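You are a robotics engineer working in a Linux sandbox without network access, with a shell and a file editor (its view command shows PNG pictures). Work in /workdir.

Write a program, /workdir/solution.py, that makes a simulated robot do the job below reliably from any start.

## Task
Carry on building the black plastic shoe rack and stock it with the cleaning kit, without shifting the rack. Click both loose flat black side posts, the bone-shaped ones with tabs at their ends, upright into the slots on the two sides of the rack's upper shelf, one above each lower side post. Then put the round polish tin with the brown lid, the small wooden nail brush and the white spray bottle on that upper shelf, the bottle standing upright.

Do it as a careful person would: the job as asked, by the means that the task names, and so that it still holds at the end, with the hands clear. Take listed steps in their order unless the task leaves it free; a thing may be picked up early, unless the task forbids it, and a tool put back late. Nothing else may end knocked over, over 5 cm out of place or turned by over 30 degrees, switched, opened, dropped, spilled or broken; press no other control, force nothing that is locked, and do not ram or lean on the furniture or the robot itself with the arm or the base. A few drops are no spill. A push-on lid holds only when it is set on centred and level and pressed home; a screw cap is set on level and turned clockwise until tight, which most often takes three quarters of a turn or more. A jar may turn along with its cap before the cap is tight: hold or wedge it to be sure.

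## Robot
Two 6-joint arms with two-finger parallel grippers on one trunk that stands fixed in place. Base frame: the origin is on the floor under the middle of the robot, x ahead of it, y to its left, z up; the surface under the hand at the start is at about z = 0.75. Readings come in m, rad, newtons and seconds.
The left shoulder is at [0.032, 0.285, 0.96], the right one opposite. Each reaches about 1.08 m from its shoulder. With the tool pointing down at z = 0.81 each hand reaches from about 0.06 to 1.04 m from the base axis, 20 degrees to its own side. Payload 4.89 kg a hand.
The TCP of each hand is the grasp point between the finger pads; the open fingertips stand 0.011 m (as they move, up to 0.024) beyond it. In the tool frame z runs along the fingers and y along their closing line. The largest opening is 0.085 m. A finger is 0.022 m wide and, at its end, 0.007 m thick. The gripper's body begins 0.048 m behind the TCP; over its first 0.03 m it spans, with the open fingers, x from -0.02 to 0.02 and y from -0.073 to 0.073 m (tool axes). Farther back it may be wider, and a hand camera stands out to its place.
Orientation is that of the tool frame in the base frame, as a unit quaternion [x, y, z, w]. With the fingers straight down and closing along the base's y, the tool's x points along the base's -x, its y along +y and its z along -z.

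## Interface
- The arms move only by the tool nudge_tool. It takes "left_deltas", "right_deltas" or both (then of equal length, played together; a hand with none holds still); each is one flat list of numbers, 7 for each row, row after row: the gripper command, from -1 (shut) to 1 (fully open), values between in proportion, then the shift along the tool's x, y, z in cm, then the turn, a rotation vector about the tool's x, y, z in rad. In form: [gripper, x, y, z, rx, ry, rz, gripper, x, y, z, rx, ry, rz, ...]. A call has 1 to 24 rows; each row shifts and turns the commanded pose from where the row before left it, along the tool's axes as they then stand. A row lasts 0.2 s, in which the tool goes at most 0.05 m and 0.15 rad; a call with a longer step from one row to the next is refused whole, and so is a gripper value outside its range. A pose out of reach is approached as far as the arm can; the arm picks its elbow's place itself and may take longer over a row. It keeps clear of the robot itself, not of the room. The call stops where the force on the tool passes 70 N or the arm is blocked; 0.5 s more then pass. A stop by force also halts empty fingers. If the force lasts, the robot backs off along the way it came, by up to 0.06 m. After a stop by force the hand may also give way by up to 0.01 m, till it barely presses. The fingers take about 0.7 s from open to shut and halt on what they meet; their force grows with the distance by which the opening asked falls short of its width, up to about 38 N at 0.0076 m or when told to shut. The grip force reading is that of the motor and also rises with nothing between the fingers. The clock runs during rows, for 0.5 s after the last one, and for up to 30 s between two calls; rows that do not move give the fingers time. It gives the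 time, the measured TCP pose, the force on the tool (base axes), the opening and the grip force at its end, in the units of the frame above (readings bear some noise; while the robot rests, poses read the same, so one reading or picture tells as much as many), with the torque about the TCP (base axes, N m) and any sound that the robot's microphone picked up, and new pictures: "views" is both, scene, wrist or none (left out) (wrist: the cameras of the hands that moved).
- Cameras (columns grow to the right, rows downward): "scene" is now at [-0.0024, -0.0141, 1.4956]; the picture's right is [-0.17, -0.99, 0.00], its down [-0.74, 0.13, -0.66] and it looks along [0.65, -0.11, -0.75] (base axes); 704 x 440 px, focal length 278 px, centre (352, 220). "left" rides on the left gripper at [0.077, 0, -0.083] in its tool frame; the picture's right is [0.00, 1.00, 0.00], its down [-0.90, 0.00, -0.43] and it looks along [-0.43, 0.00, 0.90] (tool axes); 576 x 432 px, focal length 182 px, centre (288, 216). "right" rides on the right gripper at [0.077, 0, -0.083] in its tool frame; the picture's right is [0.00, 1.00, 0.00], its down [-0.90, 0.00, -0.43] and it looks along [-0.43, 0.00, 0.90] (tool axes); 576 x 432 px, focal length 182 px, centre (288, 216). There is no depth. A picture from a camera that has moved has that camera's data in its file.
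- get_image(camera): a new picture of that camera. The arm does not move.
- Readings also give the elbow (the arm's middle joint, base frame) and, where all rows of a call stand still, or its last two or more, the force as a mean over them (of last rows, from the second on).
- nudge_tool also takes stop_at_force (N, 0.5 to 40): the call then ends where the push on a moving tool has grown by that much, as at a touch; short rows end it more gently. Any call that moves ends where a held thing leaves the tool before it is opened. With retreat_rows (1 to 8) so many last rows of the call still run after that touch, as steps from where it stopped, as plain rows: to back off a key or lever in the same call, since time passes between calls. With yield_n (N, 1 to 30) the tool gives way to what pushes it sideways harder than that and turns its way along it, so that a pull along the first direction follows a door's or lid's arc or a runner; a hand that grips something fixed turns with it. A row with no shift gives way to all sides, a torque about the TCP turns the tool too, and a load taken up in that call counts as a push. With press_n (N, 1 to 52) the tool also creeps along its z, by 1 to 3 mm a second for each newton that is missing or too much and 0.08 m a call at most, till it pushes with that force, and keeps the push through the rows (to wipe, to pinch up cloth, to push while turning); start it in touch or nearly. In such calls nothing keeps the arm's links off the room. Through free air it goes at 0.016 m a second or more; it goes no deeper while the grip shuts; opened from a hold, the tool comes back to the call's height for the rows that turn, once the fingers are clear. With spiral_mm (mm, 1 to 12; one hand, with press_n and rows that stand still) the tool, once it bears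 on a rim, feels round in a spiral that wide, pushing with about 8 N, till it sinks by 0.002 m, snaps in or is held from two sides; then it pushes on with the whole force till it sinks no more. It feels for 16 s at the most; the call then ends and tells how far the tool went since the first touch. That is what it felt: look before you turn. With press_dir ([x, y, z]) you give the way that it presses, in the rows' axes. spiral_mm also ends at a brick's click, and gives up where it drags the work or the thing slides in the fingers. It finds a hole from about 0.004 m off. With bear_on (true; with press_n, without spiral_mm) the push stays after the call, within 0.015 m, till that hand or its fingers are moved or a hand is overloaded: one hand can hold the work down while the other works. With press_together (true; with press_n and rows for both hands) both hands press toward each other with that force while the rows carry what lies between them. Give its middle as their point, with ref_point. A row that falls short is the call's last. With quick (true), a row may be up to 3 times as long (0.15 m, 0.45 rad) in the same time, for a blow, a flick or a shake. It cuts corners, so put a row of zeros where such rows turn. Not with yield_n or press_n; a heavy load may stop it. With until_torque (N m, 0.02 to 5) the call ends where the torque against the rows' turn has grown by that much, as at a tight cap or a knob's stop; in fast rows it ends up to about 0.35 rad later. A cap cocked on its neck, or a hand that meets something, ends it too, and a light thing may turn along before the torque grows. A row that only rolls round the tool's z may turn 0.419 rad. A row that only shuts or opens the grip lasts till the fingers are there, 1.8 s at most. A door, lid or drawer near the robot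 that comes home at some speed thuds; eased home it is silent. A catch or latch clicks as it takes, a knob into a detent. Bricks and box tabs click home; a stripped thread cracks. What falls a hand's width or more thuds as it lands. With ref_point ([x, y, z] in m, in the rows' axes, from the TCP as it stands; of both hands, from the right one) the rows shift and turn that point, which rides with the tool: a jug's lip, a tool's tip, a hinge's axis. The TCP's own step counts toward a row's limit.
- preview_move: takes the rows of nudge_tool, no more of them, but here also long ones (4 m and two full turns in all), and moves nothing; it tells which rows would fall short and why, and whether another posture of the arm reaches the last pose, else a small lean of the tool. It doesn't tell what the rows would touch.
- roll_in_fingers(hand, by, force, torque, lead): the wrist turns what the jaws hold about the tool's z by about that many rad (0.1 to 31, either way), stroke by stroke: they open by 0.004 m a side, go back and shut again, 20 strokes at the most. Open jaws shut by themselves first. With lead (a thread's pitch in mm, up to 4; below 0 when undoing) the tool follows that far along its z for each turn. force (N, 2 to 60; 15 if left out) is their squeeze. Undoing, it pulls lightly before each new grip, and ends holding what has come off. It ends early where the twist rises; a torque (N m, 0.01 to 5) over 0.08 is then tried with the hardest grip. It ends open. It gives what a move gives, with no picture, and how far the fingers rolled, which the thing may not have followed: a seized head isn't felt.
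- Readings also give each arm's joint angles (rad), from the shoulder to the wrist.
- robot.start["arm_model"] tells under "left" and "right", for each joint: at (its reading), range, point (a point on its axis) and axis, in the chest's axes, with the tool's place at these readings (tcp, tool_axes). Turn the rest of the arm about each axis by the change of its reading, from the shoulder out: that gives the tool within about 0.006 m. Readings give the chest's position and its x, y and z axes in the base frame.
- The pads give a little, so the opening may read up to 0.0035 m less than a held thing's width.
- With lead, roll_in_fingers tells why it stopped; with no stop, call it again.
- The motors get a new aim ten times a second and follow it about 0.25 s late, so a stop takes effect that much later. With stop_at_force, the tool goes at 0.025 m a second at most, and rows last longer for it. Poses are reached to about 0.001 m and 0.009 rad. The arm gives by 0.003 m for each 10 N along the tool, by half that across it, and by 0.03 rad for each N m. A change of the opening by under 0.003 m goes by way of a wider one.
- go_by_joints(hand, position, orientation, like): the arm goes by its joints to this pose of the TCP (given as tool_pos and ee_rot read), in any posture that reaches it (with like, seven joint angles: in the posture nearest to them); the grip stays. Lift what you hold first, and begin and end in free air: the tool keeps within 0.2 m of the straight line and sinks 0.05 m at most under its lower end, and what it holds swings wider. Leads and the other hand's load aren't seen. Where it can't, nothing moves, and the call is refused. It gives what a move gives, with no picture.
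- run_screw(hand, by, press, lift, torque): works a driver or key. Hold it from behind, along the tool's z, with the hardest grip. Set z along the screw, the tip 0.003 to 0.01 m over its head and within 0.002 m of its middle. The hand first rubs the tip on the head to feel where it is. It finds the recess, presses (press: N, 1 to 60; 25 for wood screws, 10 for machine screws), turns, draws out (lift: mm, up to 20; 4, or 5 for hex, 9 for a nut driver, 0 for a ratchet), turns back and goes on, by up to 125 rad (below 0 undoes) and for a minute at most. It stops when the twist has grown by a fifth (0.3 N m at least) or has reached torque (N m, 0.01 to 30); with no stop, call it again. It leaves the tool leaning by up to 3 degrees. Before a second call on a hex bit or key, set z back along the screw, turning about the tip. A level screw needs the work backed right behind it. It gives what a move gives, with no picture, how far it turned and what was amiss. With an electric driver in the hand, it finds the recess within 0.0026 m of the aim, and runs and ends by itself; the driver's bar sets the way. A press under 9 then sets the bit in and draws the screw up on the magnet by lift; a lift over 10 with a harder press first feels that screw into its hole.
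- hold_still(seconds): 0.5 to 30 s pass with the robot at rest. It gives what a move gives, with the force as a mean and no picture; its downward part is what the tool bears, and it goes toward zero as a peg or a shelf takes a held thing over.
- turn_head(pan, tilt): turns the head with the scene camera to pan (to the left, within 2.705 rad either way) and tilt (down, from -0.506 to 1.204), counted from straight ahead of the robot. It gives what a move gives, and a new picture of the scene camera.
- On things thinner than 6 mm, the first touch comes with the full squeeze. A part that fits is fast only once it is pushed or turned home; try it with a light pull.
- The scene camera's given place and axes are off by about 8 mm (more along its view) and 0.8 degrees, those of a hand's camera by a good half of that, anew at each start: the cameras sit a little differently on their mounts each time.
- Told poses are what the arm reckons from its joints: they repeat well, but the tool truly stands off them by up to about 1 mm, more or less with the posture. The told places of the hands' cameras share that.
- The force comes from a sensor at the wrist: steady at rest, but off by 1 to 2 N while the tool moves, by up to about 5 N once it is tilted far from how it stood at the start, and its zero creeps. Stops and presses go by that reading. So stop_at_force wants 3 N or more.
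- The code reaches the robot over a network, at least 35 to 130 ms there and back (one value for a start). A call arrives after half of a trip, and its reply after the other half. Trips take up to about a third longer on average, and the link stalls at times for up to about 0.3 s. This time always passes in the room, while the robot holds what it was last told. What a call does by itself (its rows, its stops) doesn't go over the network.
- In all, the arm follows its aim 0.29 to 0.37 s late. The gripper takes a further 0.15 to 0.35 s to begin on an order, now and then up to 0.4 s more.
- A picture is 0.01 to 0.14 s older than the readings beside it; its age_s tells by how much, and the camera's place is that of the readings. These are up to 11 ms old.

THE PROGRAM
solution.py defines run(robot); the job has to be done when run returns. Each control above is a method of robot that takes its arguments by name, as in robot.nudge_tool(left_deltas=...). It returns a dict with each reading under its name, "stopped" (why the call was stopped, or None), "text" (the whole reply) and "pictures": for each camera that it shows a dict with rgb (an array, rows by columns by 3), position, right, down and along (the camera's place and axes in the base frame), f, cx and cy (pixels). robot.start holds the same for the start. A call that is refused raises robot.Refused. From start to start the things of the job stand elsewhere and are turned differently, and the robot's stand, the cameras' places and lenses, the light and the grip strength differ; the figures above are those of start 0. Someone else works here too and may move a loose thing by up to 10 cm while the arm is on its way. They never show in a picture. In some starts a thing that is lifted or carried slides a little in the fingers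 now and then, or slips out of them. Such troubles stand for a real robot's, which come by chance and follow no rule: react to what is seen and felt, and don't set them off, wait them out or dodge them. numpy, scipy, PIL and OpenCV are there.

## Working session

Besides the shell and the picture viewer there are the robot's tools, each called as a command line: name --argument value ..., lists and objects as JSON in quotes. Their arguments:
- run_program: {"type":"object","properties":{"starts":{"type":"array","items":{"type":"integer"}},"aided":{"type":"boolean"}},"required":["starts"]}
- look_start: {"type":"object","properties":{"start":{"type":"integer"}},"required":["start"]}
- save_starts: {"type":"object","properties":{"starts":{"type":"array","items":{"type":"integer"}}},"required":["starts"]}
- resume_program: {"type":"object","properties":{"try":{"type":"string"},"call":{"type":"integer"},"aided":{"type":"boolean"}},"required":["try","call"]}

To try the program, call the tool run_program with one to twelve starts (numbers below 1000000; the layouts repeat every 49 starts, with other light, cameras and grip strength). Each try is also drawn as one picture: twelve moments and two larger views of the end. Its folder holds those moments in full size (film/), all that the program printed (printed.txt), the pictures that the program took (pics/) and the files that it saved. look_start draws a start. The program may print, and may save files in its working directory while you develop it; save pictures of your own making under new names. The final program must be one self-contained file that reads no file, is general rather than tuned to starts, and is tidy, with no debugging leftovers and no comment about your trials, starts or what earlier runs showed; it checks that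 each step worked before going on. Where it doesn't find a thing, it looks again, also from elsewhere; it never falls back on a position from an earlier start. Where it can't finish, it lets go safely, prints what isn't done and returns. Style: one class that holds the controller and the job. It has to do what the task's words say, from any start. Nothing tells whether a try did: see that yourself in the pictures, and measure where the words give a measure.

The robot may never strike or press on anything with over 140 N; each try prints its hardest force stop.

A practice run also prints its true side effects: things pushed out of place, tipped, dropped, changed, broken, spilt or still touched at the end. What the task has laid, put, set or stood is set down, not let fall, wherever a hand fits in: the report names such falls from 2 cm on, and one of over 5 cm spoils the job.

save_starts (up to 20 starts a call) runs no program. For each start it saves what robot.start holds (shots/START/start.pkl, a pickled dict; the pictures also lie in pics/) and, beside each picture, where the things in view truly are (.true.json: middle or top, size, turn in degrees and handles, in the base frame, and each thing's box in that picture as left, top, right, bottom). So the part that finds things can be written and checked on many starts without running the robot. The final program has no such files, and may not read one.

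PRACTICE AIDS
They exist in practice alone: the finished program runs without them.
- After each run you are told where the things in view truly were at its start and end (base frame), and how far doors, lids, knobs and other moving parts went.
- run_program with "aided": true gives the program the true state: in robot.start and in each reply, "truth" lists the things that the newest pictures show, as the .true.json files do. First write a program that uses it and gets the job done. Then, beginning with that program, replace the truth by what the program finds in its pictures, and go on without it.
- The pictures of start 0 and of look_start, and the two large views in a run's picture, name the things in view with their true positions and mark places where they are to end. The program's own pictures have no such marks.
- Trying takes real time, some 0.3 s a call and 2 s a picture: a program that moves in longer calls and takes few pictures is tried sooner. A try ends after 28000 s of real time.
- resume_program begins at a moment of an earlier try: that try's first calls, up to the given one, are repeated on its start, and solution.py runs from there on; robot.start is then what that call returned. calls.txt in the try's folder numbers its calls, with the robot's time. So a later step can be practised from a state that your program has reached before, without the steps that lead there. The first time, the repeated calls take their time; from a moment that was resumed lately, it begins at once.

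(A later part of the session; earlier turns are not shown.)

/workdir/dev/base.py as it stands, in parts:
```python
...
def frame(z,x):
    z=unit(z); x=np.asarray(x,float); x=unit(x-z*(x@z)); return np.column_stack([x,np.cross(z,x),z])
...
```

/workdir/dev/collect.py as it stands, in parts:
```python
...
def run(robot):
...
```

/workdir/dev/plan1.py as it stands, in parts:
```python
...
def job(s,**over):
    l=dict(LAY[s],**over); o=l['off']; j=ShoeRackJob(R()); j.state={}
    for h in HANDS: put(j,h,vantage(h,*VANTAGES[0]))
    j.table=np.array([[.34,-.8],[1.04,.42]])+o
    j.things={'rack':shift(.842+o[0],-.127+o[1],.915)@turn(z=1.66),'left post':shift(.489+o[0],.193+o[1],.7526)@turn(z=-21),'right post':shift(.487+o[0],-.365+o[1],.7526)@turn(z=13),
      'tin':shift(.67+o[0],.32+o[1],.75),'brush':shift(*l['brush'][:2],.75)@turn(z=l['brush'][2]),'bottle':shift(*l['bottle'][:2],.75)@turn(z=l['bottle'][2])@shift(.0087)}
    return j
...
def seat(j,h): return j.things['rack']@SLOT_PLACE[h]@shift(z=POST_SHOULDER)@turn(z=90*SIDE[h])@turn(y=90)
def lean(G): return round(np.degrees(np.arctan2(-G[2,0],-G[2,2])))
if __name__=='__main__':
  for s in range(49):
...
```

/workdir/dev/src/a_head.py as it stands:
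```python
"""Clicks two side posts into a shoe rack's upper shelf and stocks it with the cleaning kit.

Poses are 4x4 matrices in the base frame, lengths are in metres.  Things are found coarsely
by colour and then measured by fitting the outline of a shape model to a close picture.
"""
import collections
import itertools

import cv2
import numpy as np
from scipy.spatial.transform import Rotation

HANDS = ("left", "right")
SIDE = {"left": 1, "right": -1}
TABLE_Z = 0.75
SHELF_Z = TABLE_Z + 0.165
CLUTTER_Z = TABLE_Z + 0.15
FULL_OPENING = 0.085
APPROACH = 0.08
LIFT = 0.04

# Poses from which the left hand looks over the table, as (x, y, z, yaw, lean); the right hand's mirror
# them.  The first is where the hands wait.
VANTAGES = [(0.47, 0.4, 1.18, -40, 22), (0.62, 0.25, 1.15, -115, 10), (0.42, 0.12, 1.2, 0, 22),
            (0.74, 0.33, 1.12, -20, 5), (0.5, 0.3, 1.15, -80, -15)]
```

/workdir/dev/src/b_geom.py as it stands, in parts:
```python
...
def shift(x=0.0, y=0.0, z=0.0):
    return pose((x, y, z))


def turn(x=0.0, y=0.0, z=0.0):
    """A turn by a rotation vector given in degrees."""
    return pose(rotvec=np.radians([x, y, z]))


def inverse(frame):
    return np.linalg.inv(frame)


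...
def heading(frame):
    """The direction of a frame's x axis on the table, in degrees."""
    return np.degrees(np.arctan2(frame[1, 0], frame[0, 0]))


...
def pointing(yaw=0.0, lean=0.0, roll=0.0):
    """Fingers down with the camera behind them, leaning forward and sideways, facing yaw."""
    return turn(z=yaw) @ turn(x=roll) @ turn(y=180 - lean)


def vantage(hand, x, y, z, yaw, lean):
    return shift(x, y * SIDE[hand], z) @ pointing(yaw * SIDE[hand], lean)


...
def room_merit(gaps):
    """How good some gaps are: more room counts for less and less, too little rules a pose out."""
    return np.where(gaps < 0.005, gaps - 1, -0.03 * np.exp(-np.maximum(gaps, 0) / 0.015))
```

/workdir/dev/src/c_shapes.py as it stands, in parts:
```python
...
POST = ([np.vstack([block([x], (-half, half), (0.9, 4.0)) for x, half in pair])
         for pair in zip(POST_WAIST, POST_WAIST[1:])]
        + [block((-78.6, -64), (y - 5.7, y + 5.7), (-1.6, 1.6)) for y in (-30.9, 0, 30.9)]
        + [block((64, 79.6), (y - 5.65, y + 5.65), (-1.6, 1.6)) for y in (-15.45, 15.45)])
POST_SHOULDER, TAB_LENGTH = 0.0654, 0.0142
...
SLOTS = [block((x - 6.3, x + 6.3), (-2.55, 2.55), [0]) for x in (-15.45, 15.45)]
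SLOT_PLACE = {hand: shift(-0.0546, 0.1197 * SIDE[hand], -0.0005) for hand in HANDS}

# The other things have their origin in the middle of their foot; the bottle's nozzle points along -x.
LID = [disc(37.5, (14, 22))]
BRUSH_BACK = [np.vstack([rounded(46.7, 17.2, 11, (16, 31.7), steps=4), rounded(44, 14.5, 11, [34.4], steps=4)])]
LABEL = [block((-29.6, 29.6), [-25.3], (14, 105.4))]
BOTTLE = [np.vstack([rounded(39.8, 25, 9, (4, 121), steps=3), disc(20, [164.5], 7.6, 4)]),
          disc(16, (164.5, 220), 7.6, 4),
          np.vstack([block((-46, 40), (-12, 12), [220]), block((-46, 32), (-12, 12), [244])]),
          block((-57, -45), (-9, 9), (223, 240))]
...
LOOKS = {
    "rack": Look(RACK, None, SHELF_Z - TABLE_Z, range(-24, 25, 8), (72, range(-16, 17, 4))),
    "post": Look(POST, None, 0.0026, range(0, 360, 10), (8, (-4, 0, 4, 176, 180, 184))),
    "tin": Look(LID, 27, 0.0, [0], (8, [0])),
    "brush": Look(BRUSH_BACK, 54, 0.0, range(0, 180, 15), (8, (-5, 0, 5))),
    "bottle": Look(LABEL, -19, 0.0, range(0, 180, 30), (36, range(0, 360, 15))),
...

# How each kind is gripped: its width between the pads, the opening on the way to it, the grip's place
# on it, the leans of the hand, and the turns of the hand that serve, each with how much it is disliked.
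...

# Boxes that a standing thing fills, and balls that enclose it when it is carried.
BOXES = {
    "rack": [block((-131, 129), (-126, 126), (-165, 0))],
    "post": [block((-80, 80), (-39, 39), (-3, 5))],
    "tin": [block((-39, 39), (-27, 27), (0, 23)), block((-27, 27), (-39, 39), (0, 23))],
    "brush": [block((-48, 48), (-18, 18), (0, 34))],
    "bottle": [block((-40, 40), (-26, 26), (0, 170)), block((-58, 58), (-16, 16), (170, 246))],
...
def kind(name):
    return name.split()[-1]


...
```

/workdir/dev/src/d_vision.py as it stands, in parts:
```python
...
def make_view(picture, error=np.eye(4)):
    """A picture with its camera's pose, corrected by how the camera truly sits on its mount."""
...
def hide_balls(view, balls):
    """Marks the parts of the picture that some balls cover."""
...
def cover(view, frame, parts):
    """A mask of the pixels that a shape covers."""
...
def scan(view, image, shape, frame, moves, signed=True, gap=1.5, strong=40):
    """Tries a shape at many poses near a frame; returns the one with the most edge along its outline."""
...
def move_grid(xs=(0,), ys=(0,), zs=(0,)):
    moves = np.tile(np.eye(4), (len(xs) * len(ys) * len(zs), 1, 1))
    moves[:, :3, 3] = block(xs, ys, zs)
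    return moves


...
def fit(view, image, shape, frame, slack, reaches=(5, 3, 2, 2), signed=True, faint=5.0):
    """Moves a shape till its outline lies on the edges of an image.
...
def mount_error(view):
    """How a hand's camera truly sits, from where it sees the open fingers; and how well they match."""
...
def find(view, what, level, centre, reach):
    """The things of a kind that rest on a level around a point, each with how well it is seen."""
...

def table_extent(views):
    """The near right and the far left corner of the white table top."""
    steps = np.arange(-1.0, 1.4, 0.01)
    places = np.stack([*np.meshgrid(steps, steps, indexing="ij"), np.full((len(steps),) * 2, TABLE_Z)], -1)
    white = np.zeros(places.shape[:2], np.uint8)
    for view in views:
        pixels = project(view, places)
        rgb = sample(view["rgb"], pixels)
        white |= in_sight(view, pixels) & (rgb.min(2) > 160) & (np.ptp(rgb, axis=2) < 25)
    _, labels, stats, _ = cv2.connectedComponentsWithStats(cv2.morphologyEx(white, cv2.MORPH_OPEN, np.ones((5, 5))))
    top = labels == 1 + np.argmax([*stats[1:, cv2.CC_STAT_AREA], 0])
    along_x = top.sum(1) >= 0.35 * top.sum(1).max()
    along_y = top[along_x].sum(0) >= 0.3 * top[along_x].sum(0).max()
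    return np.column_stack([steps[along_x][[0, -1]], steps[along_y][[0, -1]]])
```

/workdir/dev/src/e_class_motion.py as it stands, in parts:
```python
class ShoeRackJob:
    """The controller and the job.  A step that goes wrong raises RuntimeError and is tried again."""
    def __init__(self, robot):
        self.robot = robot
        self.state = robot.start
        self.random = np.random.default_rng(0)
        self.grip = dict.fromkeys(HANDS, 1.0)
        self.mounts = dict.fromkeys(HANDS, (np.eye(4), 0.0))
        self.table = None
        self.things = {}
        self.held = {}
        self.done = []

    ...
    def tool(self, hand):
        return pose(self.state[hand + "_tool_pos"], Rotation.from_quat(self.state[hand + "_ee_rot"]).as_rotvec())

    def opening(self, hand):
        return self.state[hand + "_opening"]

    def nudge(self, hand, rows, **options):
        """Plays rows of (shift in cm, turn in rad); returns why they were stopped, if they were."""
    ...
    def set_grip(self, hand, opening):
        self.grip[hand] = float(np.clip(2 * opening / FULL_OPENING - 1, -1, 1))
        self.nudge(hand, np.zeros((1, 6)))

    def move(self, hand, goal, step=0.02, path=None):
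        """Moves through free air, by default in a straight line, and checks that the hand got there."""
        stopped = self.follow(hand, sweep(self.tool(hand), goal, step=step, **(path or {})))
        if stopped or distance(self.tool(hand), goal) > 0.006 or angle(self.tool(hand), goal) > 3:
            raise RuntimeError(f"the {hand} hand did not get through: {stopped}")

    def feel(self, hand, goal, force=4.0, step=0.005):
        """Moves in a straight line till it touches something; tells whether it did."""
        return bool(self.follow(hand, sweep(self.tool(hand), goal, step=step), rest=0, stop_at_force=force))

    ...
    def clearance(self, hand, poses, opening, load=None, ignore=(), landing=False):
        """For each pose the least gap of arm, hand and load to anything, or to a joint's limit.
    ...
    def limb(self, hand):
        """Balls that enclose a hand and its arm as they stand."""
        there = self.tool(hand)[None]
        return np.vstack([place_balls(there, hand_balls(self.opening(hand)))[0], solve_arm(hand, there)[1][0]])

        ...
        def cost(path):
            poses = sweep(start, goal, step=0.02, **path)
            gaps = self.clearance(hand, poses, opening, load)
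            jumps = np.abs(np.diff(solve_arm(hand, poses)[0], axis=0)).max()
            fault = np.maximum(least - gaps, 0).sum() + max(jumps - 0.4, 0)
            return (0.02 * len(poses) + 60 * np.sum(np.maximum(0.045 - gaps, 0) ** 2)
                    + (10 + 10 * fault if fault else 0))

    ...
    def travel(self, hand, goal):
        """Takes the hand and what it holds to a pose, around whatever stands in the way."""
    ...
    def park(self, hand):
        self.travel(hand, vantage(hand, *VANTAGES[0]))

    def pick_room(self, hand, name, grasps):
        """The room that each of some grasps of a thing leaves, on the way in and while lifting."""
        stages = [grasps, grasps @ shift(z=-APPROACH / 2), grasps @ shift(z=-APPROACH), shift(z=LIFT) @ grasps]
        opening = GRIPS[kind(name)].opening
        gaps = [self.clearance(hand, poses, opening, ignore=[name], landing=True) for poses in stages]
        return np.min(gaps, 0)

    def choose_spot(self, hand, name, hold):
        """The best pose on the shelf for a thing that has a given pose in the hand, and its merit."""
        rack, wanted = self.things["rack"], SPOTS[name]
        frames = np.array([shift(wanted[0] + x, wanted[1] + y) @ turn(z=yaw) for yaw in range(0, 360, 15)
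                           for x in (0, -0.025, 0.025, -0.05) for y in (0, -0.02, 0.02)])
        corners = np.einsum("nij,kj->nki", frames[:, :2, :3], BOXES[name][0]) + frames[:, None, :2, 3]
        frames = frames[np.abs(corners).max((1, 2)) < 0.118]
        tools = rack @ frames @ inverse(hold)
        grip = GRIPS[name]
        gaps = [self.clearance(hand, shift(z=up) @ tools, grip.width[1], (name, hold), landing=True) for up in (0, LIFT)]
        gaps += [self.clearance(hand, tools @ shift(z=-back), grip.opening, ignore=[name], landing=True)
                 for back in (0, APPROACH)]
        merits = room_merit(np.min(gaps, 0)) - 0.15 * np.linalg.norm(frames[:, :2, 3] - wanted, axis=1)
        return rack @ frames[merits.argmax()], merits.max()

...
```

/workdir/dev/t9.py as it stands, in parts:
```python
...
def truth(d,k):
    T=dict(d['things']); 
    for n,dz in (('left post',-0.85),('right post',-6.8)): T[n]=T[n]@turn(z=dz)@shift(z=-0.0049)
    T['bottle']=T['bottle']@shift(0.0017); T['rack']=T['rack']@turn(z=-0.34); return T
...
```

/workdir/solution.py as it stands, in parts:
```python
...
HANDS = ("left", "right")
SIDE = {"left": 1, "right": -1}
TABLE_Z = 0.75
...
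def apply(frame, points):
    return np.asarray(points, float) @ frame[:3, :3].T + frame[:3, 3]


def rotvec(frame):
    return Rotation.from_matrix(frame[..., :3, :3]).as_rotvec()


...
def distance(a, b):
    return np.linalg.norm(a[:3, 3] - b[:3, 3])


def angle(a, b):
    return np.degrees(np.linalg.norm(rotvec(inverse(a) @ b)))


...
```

```bash
cd /workdir/dev; python3 - <<'E'
s=open('src/e_class_motion.py').read()
i=s.index('    def choose_spot(')
s=s[:i]+'''    def seat(self, name):
        """The pose of a post once it is clicked into the slots on its side."""
        side = name.split()[0]
        return self.things["rack"] @ SLOT_PLACE[side] @ shift(z=POST_SHOULDER) @ turn(z=90 * SIDE[side]) @ turn(y=90)

    def places(self, name, aside=False):
        """The poses in which a thing may be left, and how much each is disliked."""
        turns = np.array([turn(z=yaw) for yaw in range(0, 360, 15)])
        rack = self.things["rack"]
        if aside:
            others = np.array([frame[:2, 3] for other, frame in self.things.items() if other != name])
            spare = np.linalg.norm(self.free[:, None] - others, axis=2).min(1)
            costs = 0.03 * np.linalg.norm(self.free - self.things[name][:2, 3], axis=1) - 0.3 * np.minimum(spare - 0.25, 0)
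            best = np.argsort(costs)[:20]
            frames = np.array([shift(*place, TABLE_Z + LOOKS[kind(name)].rest) for place in self.free[best]])
            return (frames[:, None] @ turns).reshape(-1, 4, 4), np.repeat(costs[best], len(turns))
        if kind(name) == "post":
            return self.seat(name)[None], np.zeros(1)
        moves = move_grid(*[(0, -15, 15, -35, 35, -65, 65)] * 2)
        frames = (shift(*SPOTS[name]) @ moves[:, None] @ turns).reshape(-1, 4, 4)
        corners = np.einsum("nij,kj->nki", frames[:, :2, :3], BOXES[name][0]) + frames[:, None, :2, 3]
        frames = frames[(np.abs(corners) < (0.12, 0.113)).all((1, 2))]
        return rack @ frames, 0.3 * np.linalg.norm(frames[:, :2, 3] - SPOTS[name], axis=1)

    def choose_place(self, hand, name, hold, aside=False):
        """The best pose in which to leave a thing that has a given pose in the hand, and its merit."""
        frames, costs = self.places(name, aside)
        tools, grip = frames @ inverse(hold), GRIPS[kind(name)]
        if kind(name) == "post" and not aside:
            carried = [frames @ stage @ inverse(hold) for stage in (np.eye(4), OVER_SLOTS, BESIDE_SLOTS)]
        else:
            carried = [tools, shift(z=LIFT) @ tools]
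        gaps = [self.clearance(hand, poses, grip.width[1], (name, hold), landing=True) for poses in carried]
        gaps += [self.clearance(hand, tools @ shift(z=-back), grip.release, ignore=[name], landing=True)
                 for back in (0, APPROACH)]
        merits = room_merit(np.min(gaps, 0)) - costs
        return frames[merits.argmax()], merits.max()

    def choose_grasp(self, name, aside=False):
        """The hand and the grasp, in the thing's frame, that leave most room; and its pose once gripped."""
        grip, options = GRIPS[kind(name)], []
        for hand, lean in itertools.product([name.split()[0]] if kind(name) == "post" else HANDS, grip.leans):
            square = grip.place @ pointing(0, lean)
            grasps = np.array([turn(z=yaw) @ square for yaw in grip.turns])
            merits = room_merit(self.pick_room(hand, name, self.things[name] @ grasps)) - list(grip.turns.values())
            merit = merits.max() - abs(lean) / 8000
            if merit > -0.5:
                merit += self.choose_place(hand, name, inverse(square), aside)[1]
            options.append(((hand, grasps[merits.argmax()], inverse(square)), merit))
        choice, merit = max(options, key=second)
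        return choice if merit > -0.5 else None
'''
open('src/e_class_motion.py','w').write(s)
s=open('src/c_shapes.py').read()
i=s.index('# How each kind is gripped'); j=s.index('# Boxes that')
s=s[:i]+'''# How each kind is gripped: its width between the pads, the openings on the way to it and from it, the
# grip's place on it, the leans of the hand, and the turns of the hand that serve, each with its cost.
Grip = collections.namedtuple("Grip", "width opening release place leans turns")
GRIPS = {
    "post": Grip((0.028, 0.052), 0.066, 0.06, shift(x=0.015, z=0.0238), [18], {0: 0}),
    "tin": Grip((0.068, 0.082), 0.085, 0.085, shift(z=0.02), (0, 12, 24, 33, -20, -35, -48),
                dict.fromkeys(range(0, 360, 15), 0)),
    "brush": Grip((0.028, 0.042), 0.075, 0.055, shift(z=0.029), (0, 12, 24, 33, 42, -20, -35, -48),
                  {half + skew: abs(skew) / 1500 for half in (0, 180) for skew in (0, -12, 12, -24, 24, -35, 35)}),
    "bottle": Grip((0.019, 0.031), 0.07, 0.07, shift(z=0.237), (0, 20, 32, 44, -20, -32, -44), {0: 0, 180: 0}),
}

# Where each thing should go on the upper shelf, in the rack's frame.
SPOTS = {"tin": (-0.07, 0.04), "brush": (-0.045, -0.04), "bottle": (0.05, -0.01)}

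'''+s[j:]
s=s.replace('''for hand in HANDS}

# The other''','''for hand in HANDS}
# Two stations of a post on its way in, in its seated frame: clear of the rack, and with the slots in sight.
BESIDE_SLOTS, OVER_SLOTS = shift(x=-0.035, z=0.095), shift(x=-0.033, z=-0.009)

# The other''')
open('src/c_shapes.py','w').write(s)
s=open('plan1.py').read()
i=s.index("if __name__")
s=s[:i]+'''def run(s,**over):
    j=job(s,**over); out=[]; worst=[]
    for n in ('left post','right post','tin','brush','bottle'):
        c=j.choose_grasp(n)
        if c is None:
            out.append('FAIL '+n); worst.append(-1)
            if 'post' in n: j.things[n]=j.seat(n)
            continue
        h,G,hold=c; g=j.pick_room(h,n,(j.things[n]@G)[None])[0]
        F,m=j.choose_place(h,n,hold); j.things[n]=F; q=inverse(j.things['rack'])@F
        c=j.clearance(h,(F@inverse(hold))[None],GRIPS[kind(n)].release,(n,hold),landing=True)[0]; worst.append(c)
        out.append(f'{g*1e3:.0f}/{c*1e3:.0f}' if 'post' in n else f"{h[0]} L{lean(G)} t{heading(G@hold):.0f} {g*1e3:.0f}/{c*1e3:.0f} ({q[0,3]*1e3:.0f},{q[1,3]*1e3:.0f},{heading(q):.0f})")
    return out,worst
if __name__=='__main__':
  for sp in eval(sys.argv[1]):
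    SPOTS.update(zip(('tin','brush','bottle'),np.array(sp)/1000)); W=[]
    for s in eval(sys.argv[2]):
        t=time.time(); out,w=run(s); W.append(w)
        if len(sys.argv)>3: print(s,*out,f'{time.time()-t:.1f}s',sep=' |')
    W=np.array(W)*1000; print(sp,'min',W.min(0).round(),'median',np.median(W,0).round(),'fails',(W<0).sum(0))
'''
open('plan1.py','w').write(s)
E
export OMP_NUM_THREADS=1 OPENBLAS_NUM_THREADS=1
S="[0,3,7,13,16,21,34,36,41,47,48,9]"
python3 plan1.py "[((-70,40),(-45,-40),(50,-10)),((-70,-35),(-35,45),(50,-30)),((-75,35),(-5,-5),(60,-50))]" "$S" &
python3 plan1.py "[((-75,0),(5,20),(40,-60)),((-5,-5),(-80,35),(60,-50)),((-75,-40),(-10,25),(50,-45))]" "$S"; wait
```

```text
((-70, 40), (-45, -40), (50, -10)) min [-1000.    32.    22.     6.    27.] median [26. 38. 33. 13. 36.] fails [1 0 0 0 0]
((-70, -35), (-35, 45), (50, -30)) min [-1000.    32.    30.     6.    32.] median [26. 38. 37.  9. 34.] fails [1 0 0 0 0]
((-75, 35), (-5, -5), (60, -50)) min [-1000.    32.    26. -1000.    13.] median [26. 38. 36. 18. 20.] fails [1 0 0 1 0]
((-75, 0), (5, 20), (40, -60)) min [-1000.    32.    37. -1000.     9.] median [26. 38. 38. 16. 22.] fails [1 0 0 1 0]
((-5, -5), (-80, 35), (60, -50)) min [-1000.    32.    24. -1000.    14.] median [26. 38. 34. 12. 20.] fails [1 0 0 1 0]
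((-75, -40), (-10, 25), (50, -45)) min [-1000.    32.    22.    14.    23.] median [26. 38. 36. 14. 30.] fails [1 0 0 0 0]
```

```bash
cd /workdir/dev; export OMP_NUM_THREADS=1 OPENBLAS_NUM_THREADS=1
S="[0,3,7,13,16,21,34,36,41,47,48,9]"
python3 plan1.py "[((-75,-40),(-20,30),(50,-45))]" "$S" v > /tmp/a.txt &
python3 plan1.py "[((-80,-45),(-30,35),(45,-45)),((-80,45),(-30,-35),(55,20)),((-80,-35),(-15,20),(50,-55))]" "$S"; wait; cat /tmp/a.txt
```

```text
((-80, -45), (-30, 35), (45, -45)) min [-1000.    32.    24.    11.    27.] median [26. 38. 32. 12. 39.] fails [1 0 0 0 0]
((-80, 45), (-30, -35), (55, 20)) min [-1000.    32.    28. -1000.    22.] median [26. 38. 30. 11. 26.] fails [1 0 0 1 0]
((-80, -35), (-15, 20), (50, -55)) min [-1000.    32.    27.     6.    25.] median [26. 38. 34. 14. 32.] fails [1 0 0 0 0]
0 |38/27 |38/45 |l L12 t0 38/37 (-75,-40,-60) |l L33 t0 33/14 (-20,45,15) |r L-32 t0 132/43 (50,-45,-120) |4.1s
3 |38/25 |19/38 |l L12 t0 38/37 (-75,-40,-60) |l L24 t0 37/24 (15,30,15) |r L-32 t0 144/31 (50,-45,-150) |3.9s
7 |38/25 |38/37 |l L24 t120 36/36 (-75,-40,-60) |l L-20 t0 43/13 (-5,30,180) |r L32 t180 129/28 (50,-45,15) |4.3s
13 |FAIL left post |38/43 |l L24 t-150 28/36 (-75,-40,-60) |l L-20 t180 43/11 (-20,30,165) |r L32 t180 55/26 (50,-45,30) |2.9s
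16 |38/27 |38/43 |l L24 t60 36/36 (-75,-40,-60) |l L24 t0 25/11 (-20,30,-15) |r L-32 t180 147/26 (50,-45,-150) |3.3s
21 |32/26 |38/32 |l L12 t0 38/37 (-75,-40,-60) |l L12 t180 44/12 (-20,30,-15) |r L44 t0 92/26 (50,-45,30) |3.4s
34 |38/27 |38/43 |l L24 t60 36/36 (-75,-40,-60) |l L24 t180 29/11 (-20,30,-15) |r L32 t180 129/26 (50,-45,30) |3.4s
36 |38/26 |38/32 |l L12 t0 38/37 (-75,-40,-60) |l L12 t0 44/12 (-20,30,-15) |r L-44 t180 113/26 (50,-45,-150) |4.2s
41 |38/25 |38/37 |l L24 t60 36/22 (-75,-40,-60) |l L24 t-168 17/11 (-20,30,-15) |r L-44 t0 81/26 (50,-45,-150) |3.2s
47 |38/25 |38/37 |l L24 t60 36/36 (-75,-40,-60) |l L24 t180 34/11 (-20,30,-15) |r L-44 t0 106/26 (50,-45,-150) |3.7s
48 |38/27 |19/47 |r L12 t0 38/37 (-75,-40,-120) |l L24 t35 5/22 (-5,45,30) |r L20 t0 101/45 (50,-45,60) |3.5s
9 |38/26 |38/33 |l L12 t0 38/37 (-75,-40,-60) |l L12 t180 39/12 (-20,30,-15) |r L32 t180 123/26 (50,-45,30) |3.1s
((-75, -40), (-20, 30), (50, -45)) min [-1000.    32.    22.    11.    26.] median [26. 38. 36. 12. 26.] fails [1 0 0 0 0]
```

```bash
cd /workdir/dev; python3 - <<'E'
s=open('src/c_shapes.py').read()
s=s.replace('SPOTS = {"tin": (-0.07, 0.04), "brush": (-0.045, -0.04), "bottle": (0.05, -0.01)}','SPOTS = {"tin": (-0.075, -0.042), "brush": (-0.012, 0.03), "bottle": (0.05, -0.045)}')
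s=s.replace("shift(x=0.015, z=0.0238)","shift(x=0.015, z=0.0232)")
open('src/c_shapes.py','w').write(s)
s=open('src/d_vision.py').read()
s=s.replace('''def table_extent(views):
    """The near right and the far left corner of the white table top."""''','''def map_table(views):
    """The near right and the far left corner of the white table top, and places on it that are clear."""''')
s=s.replace('''    return np.column_stack([steps[along_x][[0, -1]], steps[along_y][[0, -1]]])
''','''    clear = cv2.erode(np.uint8(top & along_x[:, None] & along_y), np.ones((19, 19)))[::4, ::4] > 0
    return np.column_stack([steps[along_x][[0, -1]], steps[along_y][[0, -1]]]), places[::4, ::4, :2][clear]


def refit_bottle(view, frame, wide):
    """Fits the standing bottle's silhouette near a pose, with the nozzle either way; returns what fit returns."""
    moves = move_grid(*[np.linspace(-wide, wide, 31)] * 2)
    results = []
    for flip in (0, 180):
        guess, _ = max((scan(view, view["rgb"], BOTTLE, frame @ turn(z=flip + yaw), moves, signed=False, strong=12)
                        for yaw in range(-15, 16, 5)), key=second)
        results.append(fit(view, view["rgb"], BOTTLE, guess, (5, 5, 0, 0, 0, 5), signed=False, faint=3))
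    return max(results, key=second)
''')
open('src/d_vision.py','w').write(s)
s=open('src/e_class_motion.py').read()
s=s.replace("        self.table = None\n","        self.table = self.free = None\n")
open('src/e_class_motion.py','w').write(s)
E
cat > src/f_class_job.py <<'E'

    # ------------------------------------------------------------ looking

    def view(self, hand):
        """A picture from a hand, in which the robot's own parts are marked as hidden."""
        picture = self.robot.get_image(camera=hand)["pictures"][hand]
        if self.opening(hand) > FULL_OPENING - 0.001 and self.mounts[hand][1] < 0.95:
            self.mounts[hand] = max(self.mounts[hand], mount_error(make_view(picture)), key=second)
        view = make_view(picture, self.mounts[hand][0])
        hide_balls(view, np.vstack([np.delete(self.limb(hand), [14, 15], 0), self.limb(HANDS[hand == "left"])]))
        return view

    def on_table(self, view, what, centre=None, reach=0.16):
        """Sightings of a kind of thing on the table, near a point or anywhere."""
        if centre is None:
            centre, reach = self.table.mean(0), np.ptp(self.table, axis=0).max() / 2
        if what != "rack":
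            view = dict(view, hidden=view["hidden"] | cover(view, self.things["rack"], BOXES["rack"]))
        return [(frame, quality) for frame, quality in find(view, what, TABLE_Z, centre, reach)
                if np.all(frame[:2, 3] > self.table[0] - 0.01) and np.all(frame[:2, 3] < self.table[1] + 0.01)]

    def on_shelf(self, view, what):
        rack = self.things["rack"]
        return [(frame, quality) for frame, quality in find(view, what, SHELF_Z, rack[:2, 3], 0.15)
                if np.abs(apply(inverse(rack), frame[:3, 3])[:2]).max() < 0.13]

    def survey(self, wanted):
        """Finds the rack and the loose things, from further places as long as a wanted one is missing."""
        for hand in HANDS:
            self.park(hand)
        views = [self.view(hand) for hand in HANDS]
        if self.table is None:
            self.table, self.free = map_table(views)
        sightings = collections.defaultdict(list)
        found = self.take_stock(views, sightings)
        for place, hand in itertools.product(VANTAGES[1:], HANDS):
            goal = vantage(hand, *place)
            if not set(wanted) <= found and self.clearance(hand, goal[None], FULL_OPENING)[0] > 0.02:
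                self.travel(hand, goal)
                found = self.take_stock([self.view(hand)], sightings)
                self.park(hand)
        if not set(wanted) <= found:
            raise RuntimeError("not found: " + ", ".join(sorted(set(wanted) - found)))

    def take_stock(self, views, sightings):
        """Adds what some pictures show to the sightings and notes the best of them; returns the names found."""
        sightings["rack"] += [sighting for view in views for sighting in self.on_table(view, "rack")]
        if sightings["rack"]:
            rack = max(sightings["rack"], key=second)[0]
            if "rack" not in self.things or distance(rack, self.things["rack"]) > 0.02:
                self.things["rack"] = rack
        if "rack" not in self.things:
            return set()
        for view, what in itertools.product(views, GRIPS):
            sightings[what] += self.on_table(view, what)
            if what in SPOTS and what not in self.done and all(post in self.done for post in POSTS):
                sightings[what] += self.on_shelf(view, what)
        found = {name: max(sightings[name], key=second)[0] for name in SPOTS if sightings[name]}
        posts = []
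        for frame, _ in sorted(sightings["post"], key=second, reverse=True):
            if all(distance(frame, other) > 0.04 for other in posts):
                posts.append(frame)
        loose = [name for name in POSTS if name not in self.done]
        posts = sorted(posts[:len(loose)], key=lambda frame: -frame[1, 3])
        if len(posts) == len(loose):
            found.update(zip(loose, posts))
        self.things.update(found)
        self.done = [name for name in self.done if name not in found]
        return {"rack", *found}

    def look_closely(self, hand, name):
        """Measures a thing from nearby, and notes where the bottle stands if that shows as well."""
        view, old = self.view(hand), self.things[name]
        if name == "bottle":
            frame, found, seen = refit_bottle(view, old, 24)
            sightings = [(frame, found)] if found > 0.6 and seen > 0.4 else []
        elif old[2, 3] > SHELF_Z - 0.01:
            sightings = self.on_shelf(view, kind(name))
        else:
            sightings = self.on_table(view, kind(name), old[:2, 3])
        if not sightings:
            raise RuntimeError(f"the {name} is not where it was")
        frame = sightings[0][0]
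        if name in SPOTS and angle(frame, old) > 90:
            frame = frame @ turn(z=180)
        self.things[name] = frame

    def holds(self, hand):
        if hand not in self.held:
            return False
        narrowest, widest = GRIPS[kind(self.held[hand][0])].width
        return narrowest < self.opening(hand) < widest

    def measure_post(self, hand, view):
        """Measures how the post sits in the fingers; returns the share of its outline that was found."""
        name, hold = self.held[hand]
        pivot = GRIPS["post"].place @ shift(z=-0.022)
        moves = move_grid(np.arange(-15, 15.1, 0.75), (-1, 0, 1), np.arange(-4, 4.1, 1))
        guesses = [view["tool"] @ hold @ pivot @ turn(y=pitch) @ inverse(pivot) for pitch in range(-12, 13, 2)]
        guess, _ = max((scan(view, view["rgb"], POST, g, moves, signed=False, gap=2, strong=20) for g in guesses), key=second)
        frame, found, _ = fit(view, view["rgb"], POST, guess, (3, 2, 3, 3, 4, 3), (6, 4, 3, 2, 2), signed=False, faint=3)
        if found > 0.55:
            self.held[hand] = name, inverse(view["tool"]) @ frame
        return found

    def measure_slots(self, hand, view):
        """Corrects the rack's pose by where the slots show under the held post; tells how well they do."""
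        name, hold = self.held[hand]
        view = dict(view, hidden=view["hidden"] | cover(view, view["tool"] @ hold, POST))
        image = np.sqrt(220 * view["grey"])
        slots = self.things["rack"] @ SLOT_PLACE[name.split()[0]]
        guess, _ = scan(view, image, SLOTS, slots, move_grid(*[np.arange(-12, 12.1, 0.5)] * 2), gap=1.2, strong=15)
        frame, found, seen = fit(view, image, SLOTS, guess, (2, 2, 0, 0, 0, 0), (2, 2, 2), faint=3)
        if found * seen > 0.55:
            self.things["rack"] = frame @ inverse(slots) @ self.things["rack"]
        return found * seen

    # ------------------------------------------------------------ handling

    def pick(self, name, aside=False):
        """Looks at a thing from close by, grips and lifts it; returns the hand, or None if there is no room."""
        grip = GRIPS[kind(name)]
        for _ in range(4):
            choice = self.choose_grasp(name, aside)
            if choice is None:
                return None
            hand, grasp, hold = choice
            planned = self.things[name]
            self.park(HANDS[hand == "left"])
            self.travel(hand, planned @ grasp @ shift(z=-APPROACH))
            self.look_closely(hand, name)
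            goal = self.things[name] @ grasp
            if (distance(planned, self.things[name]) < 0.02 and angle(planned, self.things[name]) < 15
                    and self.pick_room(hand, name, goal[None])[0] > 0.003):
                break
        else:
            raise RuntimeError(f"the {name} does not stay in one place")
        self.set_grip(hand, grip.opening)
        self.move(hand, goal @ shift(z=-0.055))
        if self.feel(hand, goal):
            raise RuntimeError(f"the fingers met something on the way to the {name}")
        self.set_grip(hand, 0)
        self.held[hand] = name, hold
        if self.holds(hand):
            self.move(hand, shift(z=LIFT) @ self.tool(hand), step=0.01)
        if not self.holds(hand):
            raise RuntimeError(f"the {name} is not in the fingers")
        del self.things[name]
        if kind(name) == "post":
            self.measure_post(hand, self.view(hand))
        return hand

    def let_go(self, hand):
        """Opens the fingers and draws them back."""
        name, hold = self.held.pop(hand)
        self.things[name] = self.tool(hand) @ hold
        self.set_grip(hand, GRIPS[kind(name)].release)
        self.move(hand, self.tool(hand) @ shift(z=-APPROACH), step=0.01)
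        self.set_grip(hand, FULL_OPENING)

    def set_down(self, hand, aside=False):
        """Lowers what a hand holds till the shelf, or a clear part of the table, bears it."""
        name, hold = self.held[hand]
        place, merit = self.choose_place(hand, name, hold, aside)
        if merit < -0.5:
            raise RuntimeError(f"there is no room to set the {name} down")
        self.travel(hand, shift(z=LIFT) @ place @ inverse(hold))
        self.view(hand)
        self.move(hand, shift(z=0.02) @ place @ inverse(hold))
        if not self.feel(hand, shift(z=-0.012) @ place @ inverse(hold), force=3, step=0.002) or not self.holds(hand):
            raise RuntimeError(f"the {name} did not come to rest")
        self.let_go(hand)
        self.things[name] = place
        self.look_closely(hand, name)

    def click_in(self, hand):
        """Lines the held post's tabs up with their slots and presses it home."""
        name = self.held[hand][0]

        def station(offset):
            return self.seat(name) @ offset @ inverse(self.held[hand][1])

        self.travel(hand, station(BESIDE_SLOTS))
        if self.measure_post(hand, self.view(hand)) < 0.55:
            raise RuntimeError(f"the {name} does not show in the fingers")
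        self.move(hand, station(OVER_SLOTS), step=0.015)
        view = self.view(hand)
        if self.measure_slots(hand, view) < 0.55:
            raise RuntimeError("the slots do not show")
        for _ in range(2):
            self.move(hand, station(shift(x=-TAB_LENGTH - 0.005)))
        self.feel(hand, station(shift(x=-0.006)), force=3, step=0.002)
        self.nudge(hand, np.zeros((10, 6)), press_n=20, spiral_mm=3, press_dir=(-self.tool(hand)[2, :3]).tolist())
        short = self.tool(hand)[2, 3] - station(np.eye(4))[2, 3]
        if "snap" not in self.state["text"] or short > 0.003:
            raise RuntimeError(f"the {name} did not click in")
        self.let_go(hand)
        self.things[name] = self.seat(name)
        self.view(hand)

    # ------------------------------------------------------------ the job

    def do(self, name):
        """Brings one thing to its place, from wherever it is."""
        if not self.held:
            self.survey(["rack", name] + ["bottle"] * ("bottle" not in self.done))
            if not self.pick(name):
                helper = name != "bottle" and self.pick("bottle", aside=True)
                if not helper:
                    raise RuntimeError(f"there is no room to grip the {name}")
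                return self.set_down(helper, aside=True)
        hand = next(iter(self.held))
        if self.held[hand][0] != name:
            return self.set_down(hand, aside=True)
        if kind(name) == "post":
            self.click_in(hand)
        else:
            self.set_down(hand)
        self.done.append(name)

    def recover(self):
        """Gets the hands clear of whatever they were at."""
        for hand in HANDS:
            if self.holds(hand):
                self.feel(hand, shift(z=0.03) @ self.tool(hand), force=8)
            elif distance(self.tool(hand), vantage(hand, *VANTAGES[0])) > 0.05:
                self.held.pop(hand, None)
                self.set_grip(hand, max(0.06, self.opening(hand) + 0.01))
                back = self.tool(hand) @ shift(z=-0.06)
                before, after = self.clearance(hand, np.array([self.tool(hand), back]), FULL_OPENING)
                if before < 0.03 and after > min(before, 0.01):
                    self.feel(hand, back, force=8)
                self.set_grip(hand, FULL_OPENING)

    def attempt(self, action, *arguments):
        """Runs a step; if it goes wrong, says so and gets clear."""
        try:
            action(*arguments)
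        except (RuntimeError, self.robot.Refused) as trouble:
            print(trouble)
            with contextlib.suppress(self.robot.Refused):
                self.recover()

    def run(self):
        tries = collections.Counter()
        while len(self.done) < len(STEPS):
            name = next(name for name in STEPS if name not in self.done)
            tries[name] += 1
            if tries[name] > TRIES:
                break
            self.attempt(self.do, name)
        for hand in list(self.held):
            self.attempt(self.set_down, hand, True)
        for hand in HANDS:
            self.attempt(self.park, hand)
        left = [name for name in STEPS if name not in self.done]
        print("not done: " + ", ".join(left) if left else "both posts are clicked in and the kit is on the shelf")


def run(robot):
    ShoeRackJob(robot).run()
E
python3 - <<'E'
s=open('/workdir/dev/src/a_head.py').read()
s=s.replace("import itertools","import contextlib\nimport itertools")
s=s.replace("TABLE_Z = 0.75\n",'POSTS = ("left post", "right post")\nSTEPS = (*POSTS, "tin", "brush", "bottle")\nTRIES = 7\nTABLE_Z = 0.75\n')
open('/workdir/dev/src/a_head.py','w').write(s)
E
cat > log_part.py <<'E'


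# ---- development only
import pickle, time
class Logged:
    def __init__(s, robot): s.r=robot; s.start=robot.start; s.Refused=robot.Refused; s.n=0; s.log=[]; s.truth={}; s.t=0
    def __getattr__(s, k):
        def call(**kw):
            r=getattr(s.r,k)(**kw); s.n+=1; s.t=r.get('time_s',s.t)
            s.log.append((k,kw,{a:({c:{x:y for x,y in p.items() if x!='rgb'} for c,p in b.items()} if a=='pictures' and b else b) for a,b in r.items()}))
            for t in r.get('truth') or []:
                if 'centre' in t and k=='get_image': s.truth.setdefault(s.n,[]).append(t)
            heard=[l for l in r['text'].split('\n') if 'heard' in l or 'spiral' in l or 'since the first' in l]
            if r.get('stopped') or heard: say('   ! ',r.get('stopped'),*heard)
            return r
        return call
def mm(F): return '(%.1f %.1f %.1f | %.1f)'%(*(F[:3,3]*1000),heading(F))
def six(a,b):
    D=inverse(a)@b; return np.round(np.concatenate([D[:3,3]*1000,np.degrees(rotvec(D))]),1).tolist()
def say(*a): print('[%d %.0fs]'%(R.n,R.t),*a)
def wrap(name,after):
    f=getattr(ShoeRackJob,name)
    def g(self,*a,**k):
        old=(dict(self.things),dict(self.held)); r=f(self,*a,**k); after(self,old,r,*a); return r
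    setattr(ShoeRackJob,name,g)
wrap('survey',lambda j,o,r,*a: say('survey',*[n+mm(F) for n,F in j.things.items() if n not in o[0] or distance(F,o[0][n])>0.008],'cal',[round(m[1],2) for m in j.mounts.values()]))
wrap('look_closely',lambda j,o,r,h,n: say('close',n,mm(j.things[n]),six(o[0][n],j.things[n])))
wrap('choose_grasp',lambda j,o,r,n,*a: say('grasp',n,r and (r[0],round(np.degrees(np.arctan2(-r[2][0,2],-r[2][2,2]))),round(heading(r[1]@r[2])))))
wrap('measure_post',lambda j,o,r,h,v: say('inhand %.2f'%r,six(o[1][h][1],j.held[h][1]),'open %.4f'%j.opening(h)))
wrap('measure_slots',lambda j,o,r,h,v: say('slots %.2f'%r,six(o[0]['rack'],j.things['rack'])[:2]))
def pose_note(j,h):
    if h in j.held:
        n,hold=j.held[h]; F=j.tool(h)@hold
        return six(j.seat(n),F) if 'post' in n else mm(F)
    return ''
wrap('feel',lambda j,o,r,h,g: say('feel',r,six(g,j.tool(h))[:3],pose_note(j,h)))
_let=ShoeRackJob.let_go
def let(j,h): say('let go',pose_note(j,h),'open %.4f'%j.opening(h),j.state[h+'_contact_force']); _let(j,h)
ShoeRackJob.let_go=let
_rb=refit_bottle
def refit_bottle(*a):
    r=_rb(*a); say('bottlefit %.2f %.2f'%r[1:]); return r
def run(robot):
    global R
    R=Logged(robot); t=time.process_time()
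    try: ShoeRackJob(R).run()
    finally:
        pickle.dump((R.log,{k:v for k,v in robot.start.items() if k!='pictures'}),open('log.pkl','wb')); say('cpu %.0f'%(time.process_time()-t))
E
cat > build.sh <<'E'
cd /workdir/dev; cat src/[a-z]_*.py > /workdir/solution.py; [ "$1" = final ] || cat log_part.py >> /workdir/solution.py; python3 -m py_compile /workdir/solution.py; wc -l /workdir/solution.py
E
sh build.sh
```

```text
1044 /workdir/solution.py
```

run_program --starts '[0]'

```text
start 0: the program ran to its end; ended at 262 s after 110 calls; force stops 0; side effects: none; picture: runs/013_start0/film.png
truly, at the start (base frame, m): middle rack shelf middle [0.842, -0.127, 0.906], turned -88.0 degrees; brown shoe polish tin middle [0.67, 0.32, 0.76], turned -90.0 degrees; middle rack shelf top [0.842, -0.127, 0.915], turned -88.0 degrees; nail brush middle [0.958, 0.113, 0.767], turned -87.0 degrees; shoe cleaner spray bottle middle [0.496, -0.115, 0.872], turned 30.0 degrees; spray trigger middle [0.473, -0.129, 0.948], turned to -0.0 degrees (shut 0.0, open 20.0); loose side post middle [0.489, 0.193, 0.754], turned -80.0 degrees
truly, at the end (base frame, m): middle rack shelf middle [0.842, -0.127, 0.906], turned -88.0 degrees; brown shoe polish tin middle [0.769, -0.173, 0.925], turned -164.0 degrees; middle rack shelf top [0.842, -0.127, 0.915], turned -88.0 degrees; nail brush middle [0.828, -0.099, 0.932], turned 2.0 degrees; shoe cleaner spray bottle middle [0.888, -0.174, 1.037], turned 17.0 degrees; loose side post middle [0.793, -0.25, 0.98], turned -88.0 degrees; brown polish lid middle [0.769, -0.173, 0.934], turned -164.0 degrees
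truly, parts that move: spray trigger turns from 0 (shut) to 20 (open) degrees: -0 at the start, -0 to -0 on the way, -0 at the end
eel False [-0.4, 0.0, 0.5] 
[38 86s] inhand 0.93 [-0.1, -0.2, 0.3, 0.4, 0.1, 0.0] open 0.0424
[41 98s] inhand 0.87 [0.1, 0.0, 0.5, -0.1, -0.5, 0.1] open 0.0424
[43 101s] slots 1.00 [-0.2, -0.9]
[46 106s] feel False [-0.4, 0.8, 0.6] [-5.5, 0.6, -0.4, -0.2, -0.1, 0.1]
[47 109s]    !  stopped in row 10 (right hand): it sank and bears again, or is held from two sides; the commanded pose is now the measured one the right tool went since the first touch: [-0.0001, 0.0004, -0.0013] heard: snap
[47 109s] let go [-0.7, 0.3, -0.5, -0.4, 1.3, 0.1] open 0.0424 [-0.4, 1.2, 1.3]
[55 124s] survey cal [0.93, 0.86]
[55 124s] grasp tin ('left', 12, 15)
[57 135s] close tin (670.3 319.8 750.0 | 0.6) [-0.3, 0.8, 0.0, 0.0, 0.0, 0.6]
[60 141s] feel False [-0.1, -0.0, -0.1] 
[67 160s]    !  stopped in row 14 (left hand): the force on the tool changed by as much as was asked; the commanded pose now lies on the row's line, as far along as the tool got
[67 160s] feel True [-3.2, -0.3, -12.3] (768.6 -173.4 915.7 | -58.4)
[67 160s] let go (768.6 -173.4 915.7 | -58.4) open 0.0764 [-1.1, -0.5, 1.1]
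[71 165s] close tin (769.5 -174.2 915.0 | 0.6) [1.6, -0.0, 0.0, 0.0, 0.0, 58.8]
[74 171s] survey cal [0.93, 0.87]
[74 171s] grasp brush ('left', 33, 180)
[76 183s] close brush (957.9 111.8 750.0 | 92.6) [1.3, 1.4, 0.0, 0.0, 0.0, -3.1]
[79 189s] feel False [0.4, -0.1, -0.6] 
[86 207s]    !  stopped in row 14 (left hand): the force on the tool changed by as much as was asked; the commanded pose now lies on the row's line, as far along as the tool got
[86 207s] feel True [-6.6, 0.0, -10.6] (829.1 -98.7 915.5 | 2.1)
[86 207s] let go (829.1 -98.7 915.5 | 2.1) open 0.0360 [-1.4, -1.6, -2.2]
[90 213s] close brush (829.1 -98.9 915.0 | 2.3) [-0.2, -0.1, 0.0, 0.0, 0.0, 0.4]
[93 219s] survey cal [0.93, 0.87]
[93 219s] grasp bottle ('right', 20, 180)
[95 230s] bottlefit 0.80 1.00
[95 230s] close bottle (502.7 -112.3 750.0 | -149.3) [1.6, -0.3, 0.0, 0.0, 0.0, -0.7]
[98 236s] feel False [0.1, 0.7, 0.5] 
[105 252s]    !  stopped in row 13 (right hand): the force on the tool changed by as much as was asked; the commanded pose now lies on the row's line, as far along as the tool got
[105 252s] feel True [-3.9, -0.1, -11.6] (894.5 -172.0 915.2 | 16.8)
[105 252s] let go (894.5 -172.0 915.2 | 16.8) open 0.0248 [0.5, 0.1, -1.5]
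[109 258s] bottlefit 0.87 1.00
[109 258s] close bottle (895.9 -172.5 915.0 | 16.7) [1.9, -1.3, 0.0, 0.0, 0.0, -0.1]
both posts are clicked in and the kit is on the shelf
[110 262s] cpu 45
```

View /workdir/runs/013_start0/film.png

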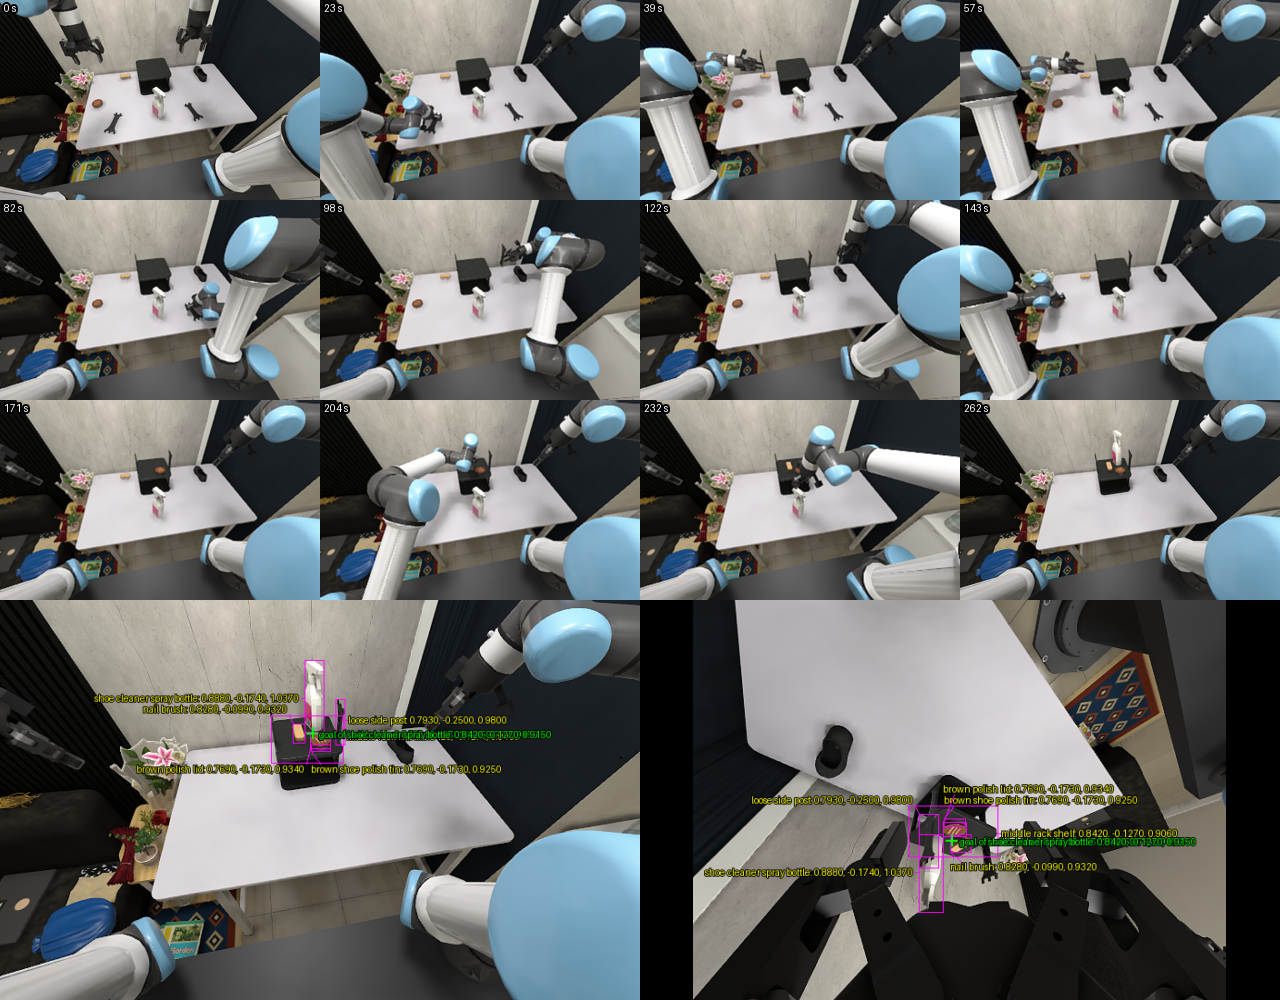

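```bash
cd /workdir; head -22 runs/013_start0/printed.txt | cut -c1-330; ls runs/013_start0/pics | grep png | tr '\n' ' '
```

```text
[4 7s] survey rack(843.7 -128.2 915.0 | 1.9) tin(670.2 318.8 750.0 | -1.2) brush(958.7 109.9 750.0 | 95.0) bottle(504.3 -111.6 750.0 | -147.2) left post(489.1 192.3 752.6 | -20.5) right post(486.8 -366.1 752.6 | 13.2) cal [0.76, 0.86]
[4 7s] grasp left post ('left', 18, 0)
[6 16s] close left post (488.8 192.6 752.6 | -20.6) [-0.4, 0.2, 0.0, 0.0, 0.0, -0.1]
[9 22s] feel False [-0.4, 0.6, 0.1] 
[12 27s] inhand 0.97 [-0.4, -0.1, -0.6, -0.2, -0.6, -0.1] open 0.0424
[16 40s] inhand 0.89 [-0.0, 0.2, -0.2, 0.9, 0.0, 0.3] open 0.0424
[18 43s] slots 1.00 [-1.3, 0.8]
[21 48s] feel False [-0.0, -0.1, 0.5] [-5.9, -0.1, -0.4, 0.2, 0.0, -0.1]
[22 51s]    !  stopped in row 10 (left hand): it sank and bears again, or is held from two sides; the commanded pose is now the measured one the left tool went since the first touch: [0.0001, -0.0001, -0.0015] heard: snap
[22 51s] let go [-0.9, -0.3, 0.1, 0.1, 2.1, 0.2] open 0.0424 [-2.5, -4.7, 2.3]
[30 66s] survey cal [0.93, 0.86]
[30 66s] grasp right post ('right', 18, 0)
[32 75s] close right post (486.1 -366.4 752.6 | 13.2) [-0.8, -0.1, 0.0, 0.0, 0.0, 0.0]
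[35 82s] feel False [-0.4, 0.0, 0.5] 
[38 86s] inhand 0.93 [-0.1, -0.2, 0.3, 0.4, 0.1, 0.0] open 0.0424
[41 98s] inhand 0.87 [0.1, 0.0, 0.5, -0.1, -0.5, 0.1] open 0.0424
[43 101s] slots 1.00 [-0.2, -0.9]
[46 106s] feel False [-0.4, 0.8, 0.6] [-5.5, 0.6, -0.4, -0.2, -0.1, 0.1]
[47 109s]    !  stopped in row 10 (right hand): it sank and bears again, or is held from two sides; the commanded pose is now the measured one the right tool went since the first touch: [-0.0001, 0.0004, -0.0013] heard: snap
[47 109s] let go [-0.7, 0.3, -0.5, -0.4, 1.3, 0.1] open 0.0424 [-0.4, 1.2, 1.3]
[55 124s] survey cal [0.93, 0.86]
[55 124s] grasp tin ('left', 12, 15)
000_left.png 000_right.png 000_scene.png 004_left.png 005_right.png 008_left.png 015_left.png 021_left.png 023_left.png 034_left.png 038_left.png 039_right.png 042_right.png 049_right.png 054_right.png 056_right.png 066_right.png 070_left.png 071_right.png 074_left.png 084_left.png 091_left.png 094_left.png 095_right.png 098_left.png 107_left.png 114_left.png 117_left.png 118_right.png 120_right.png 130_right.png 136_right.png 
```

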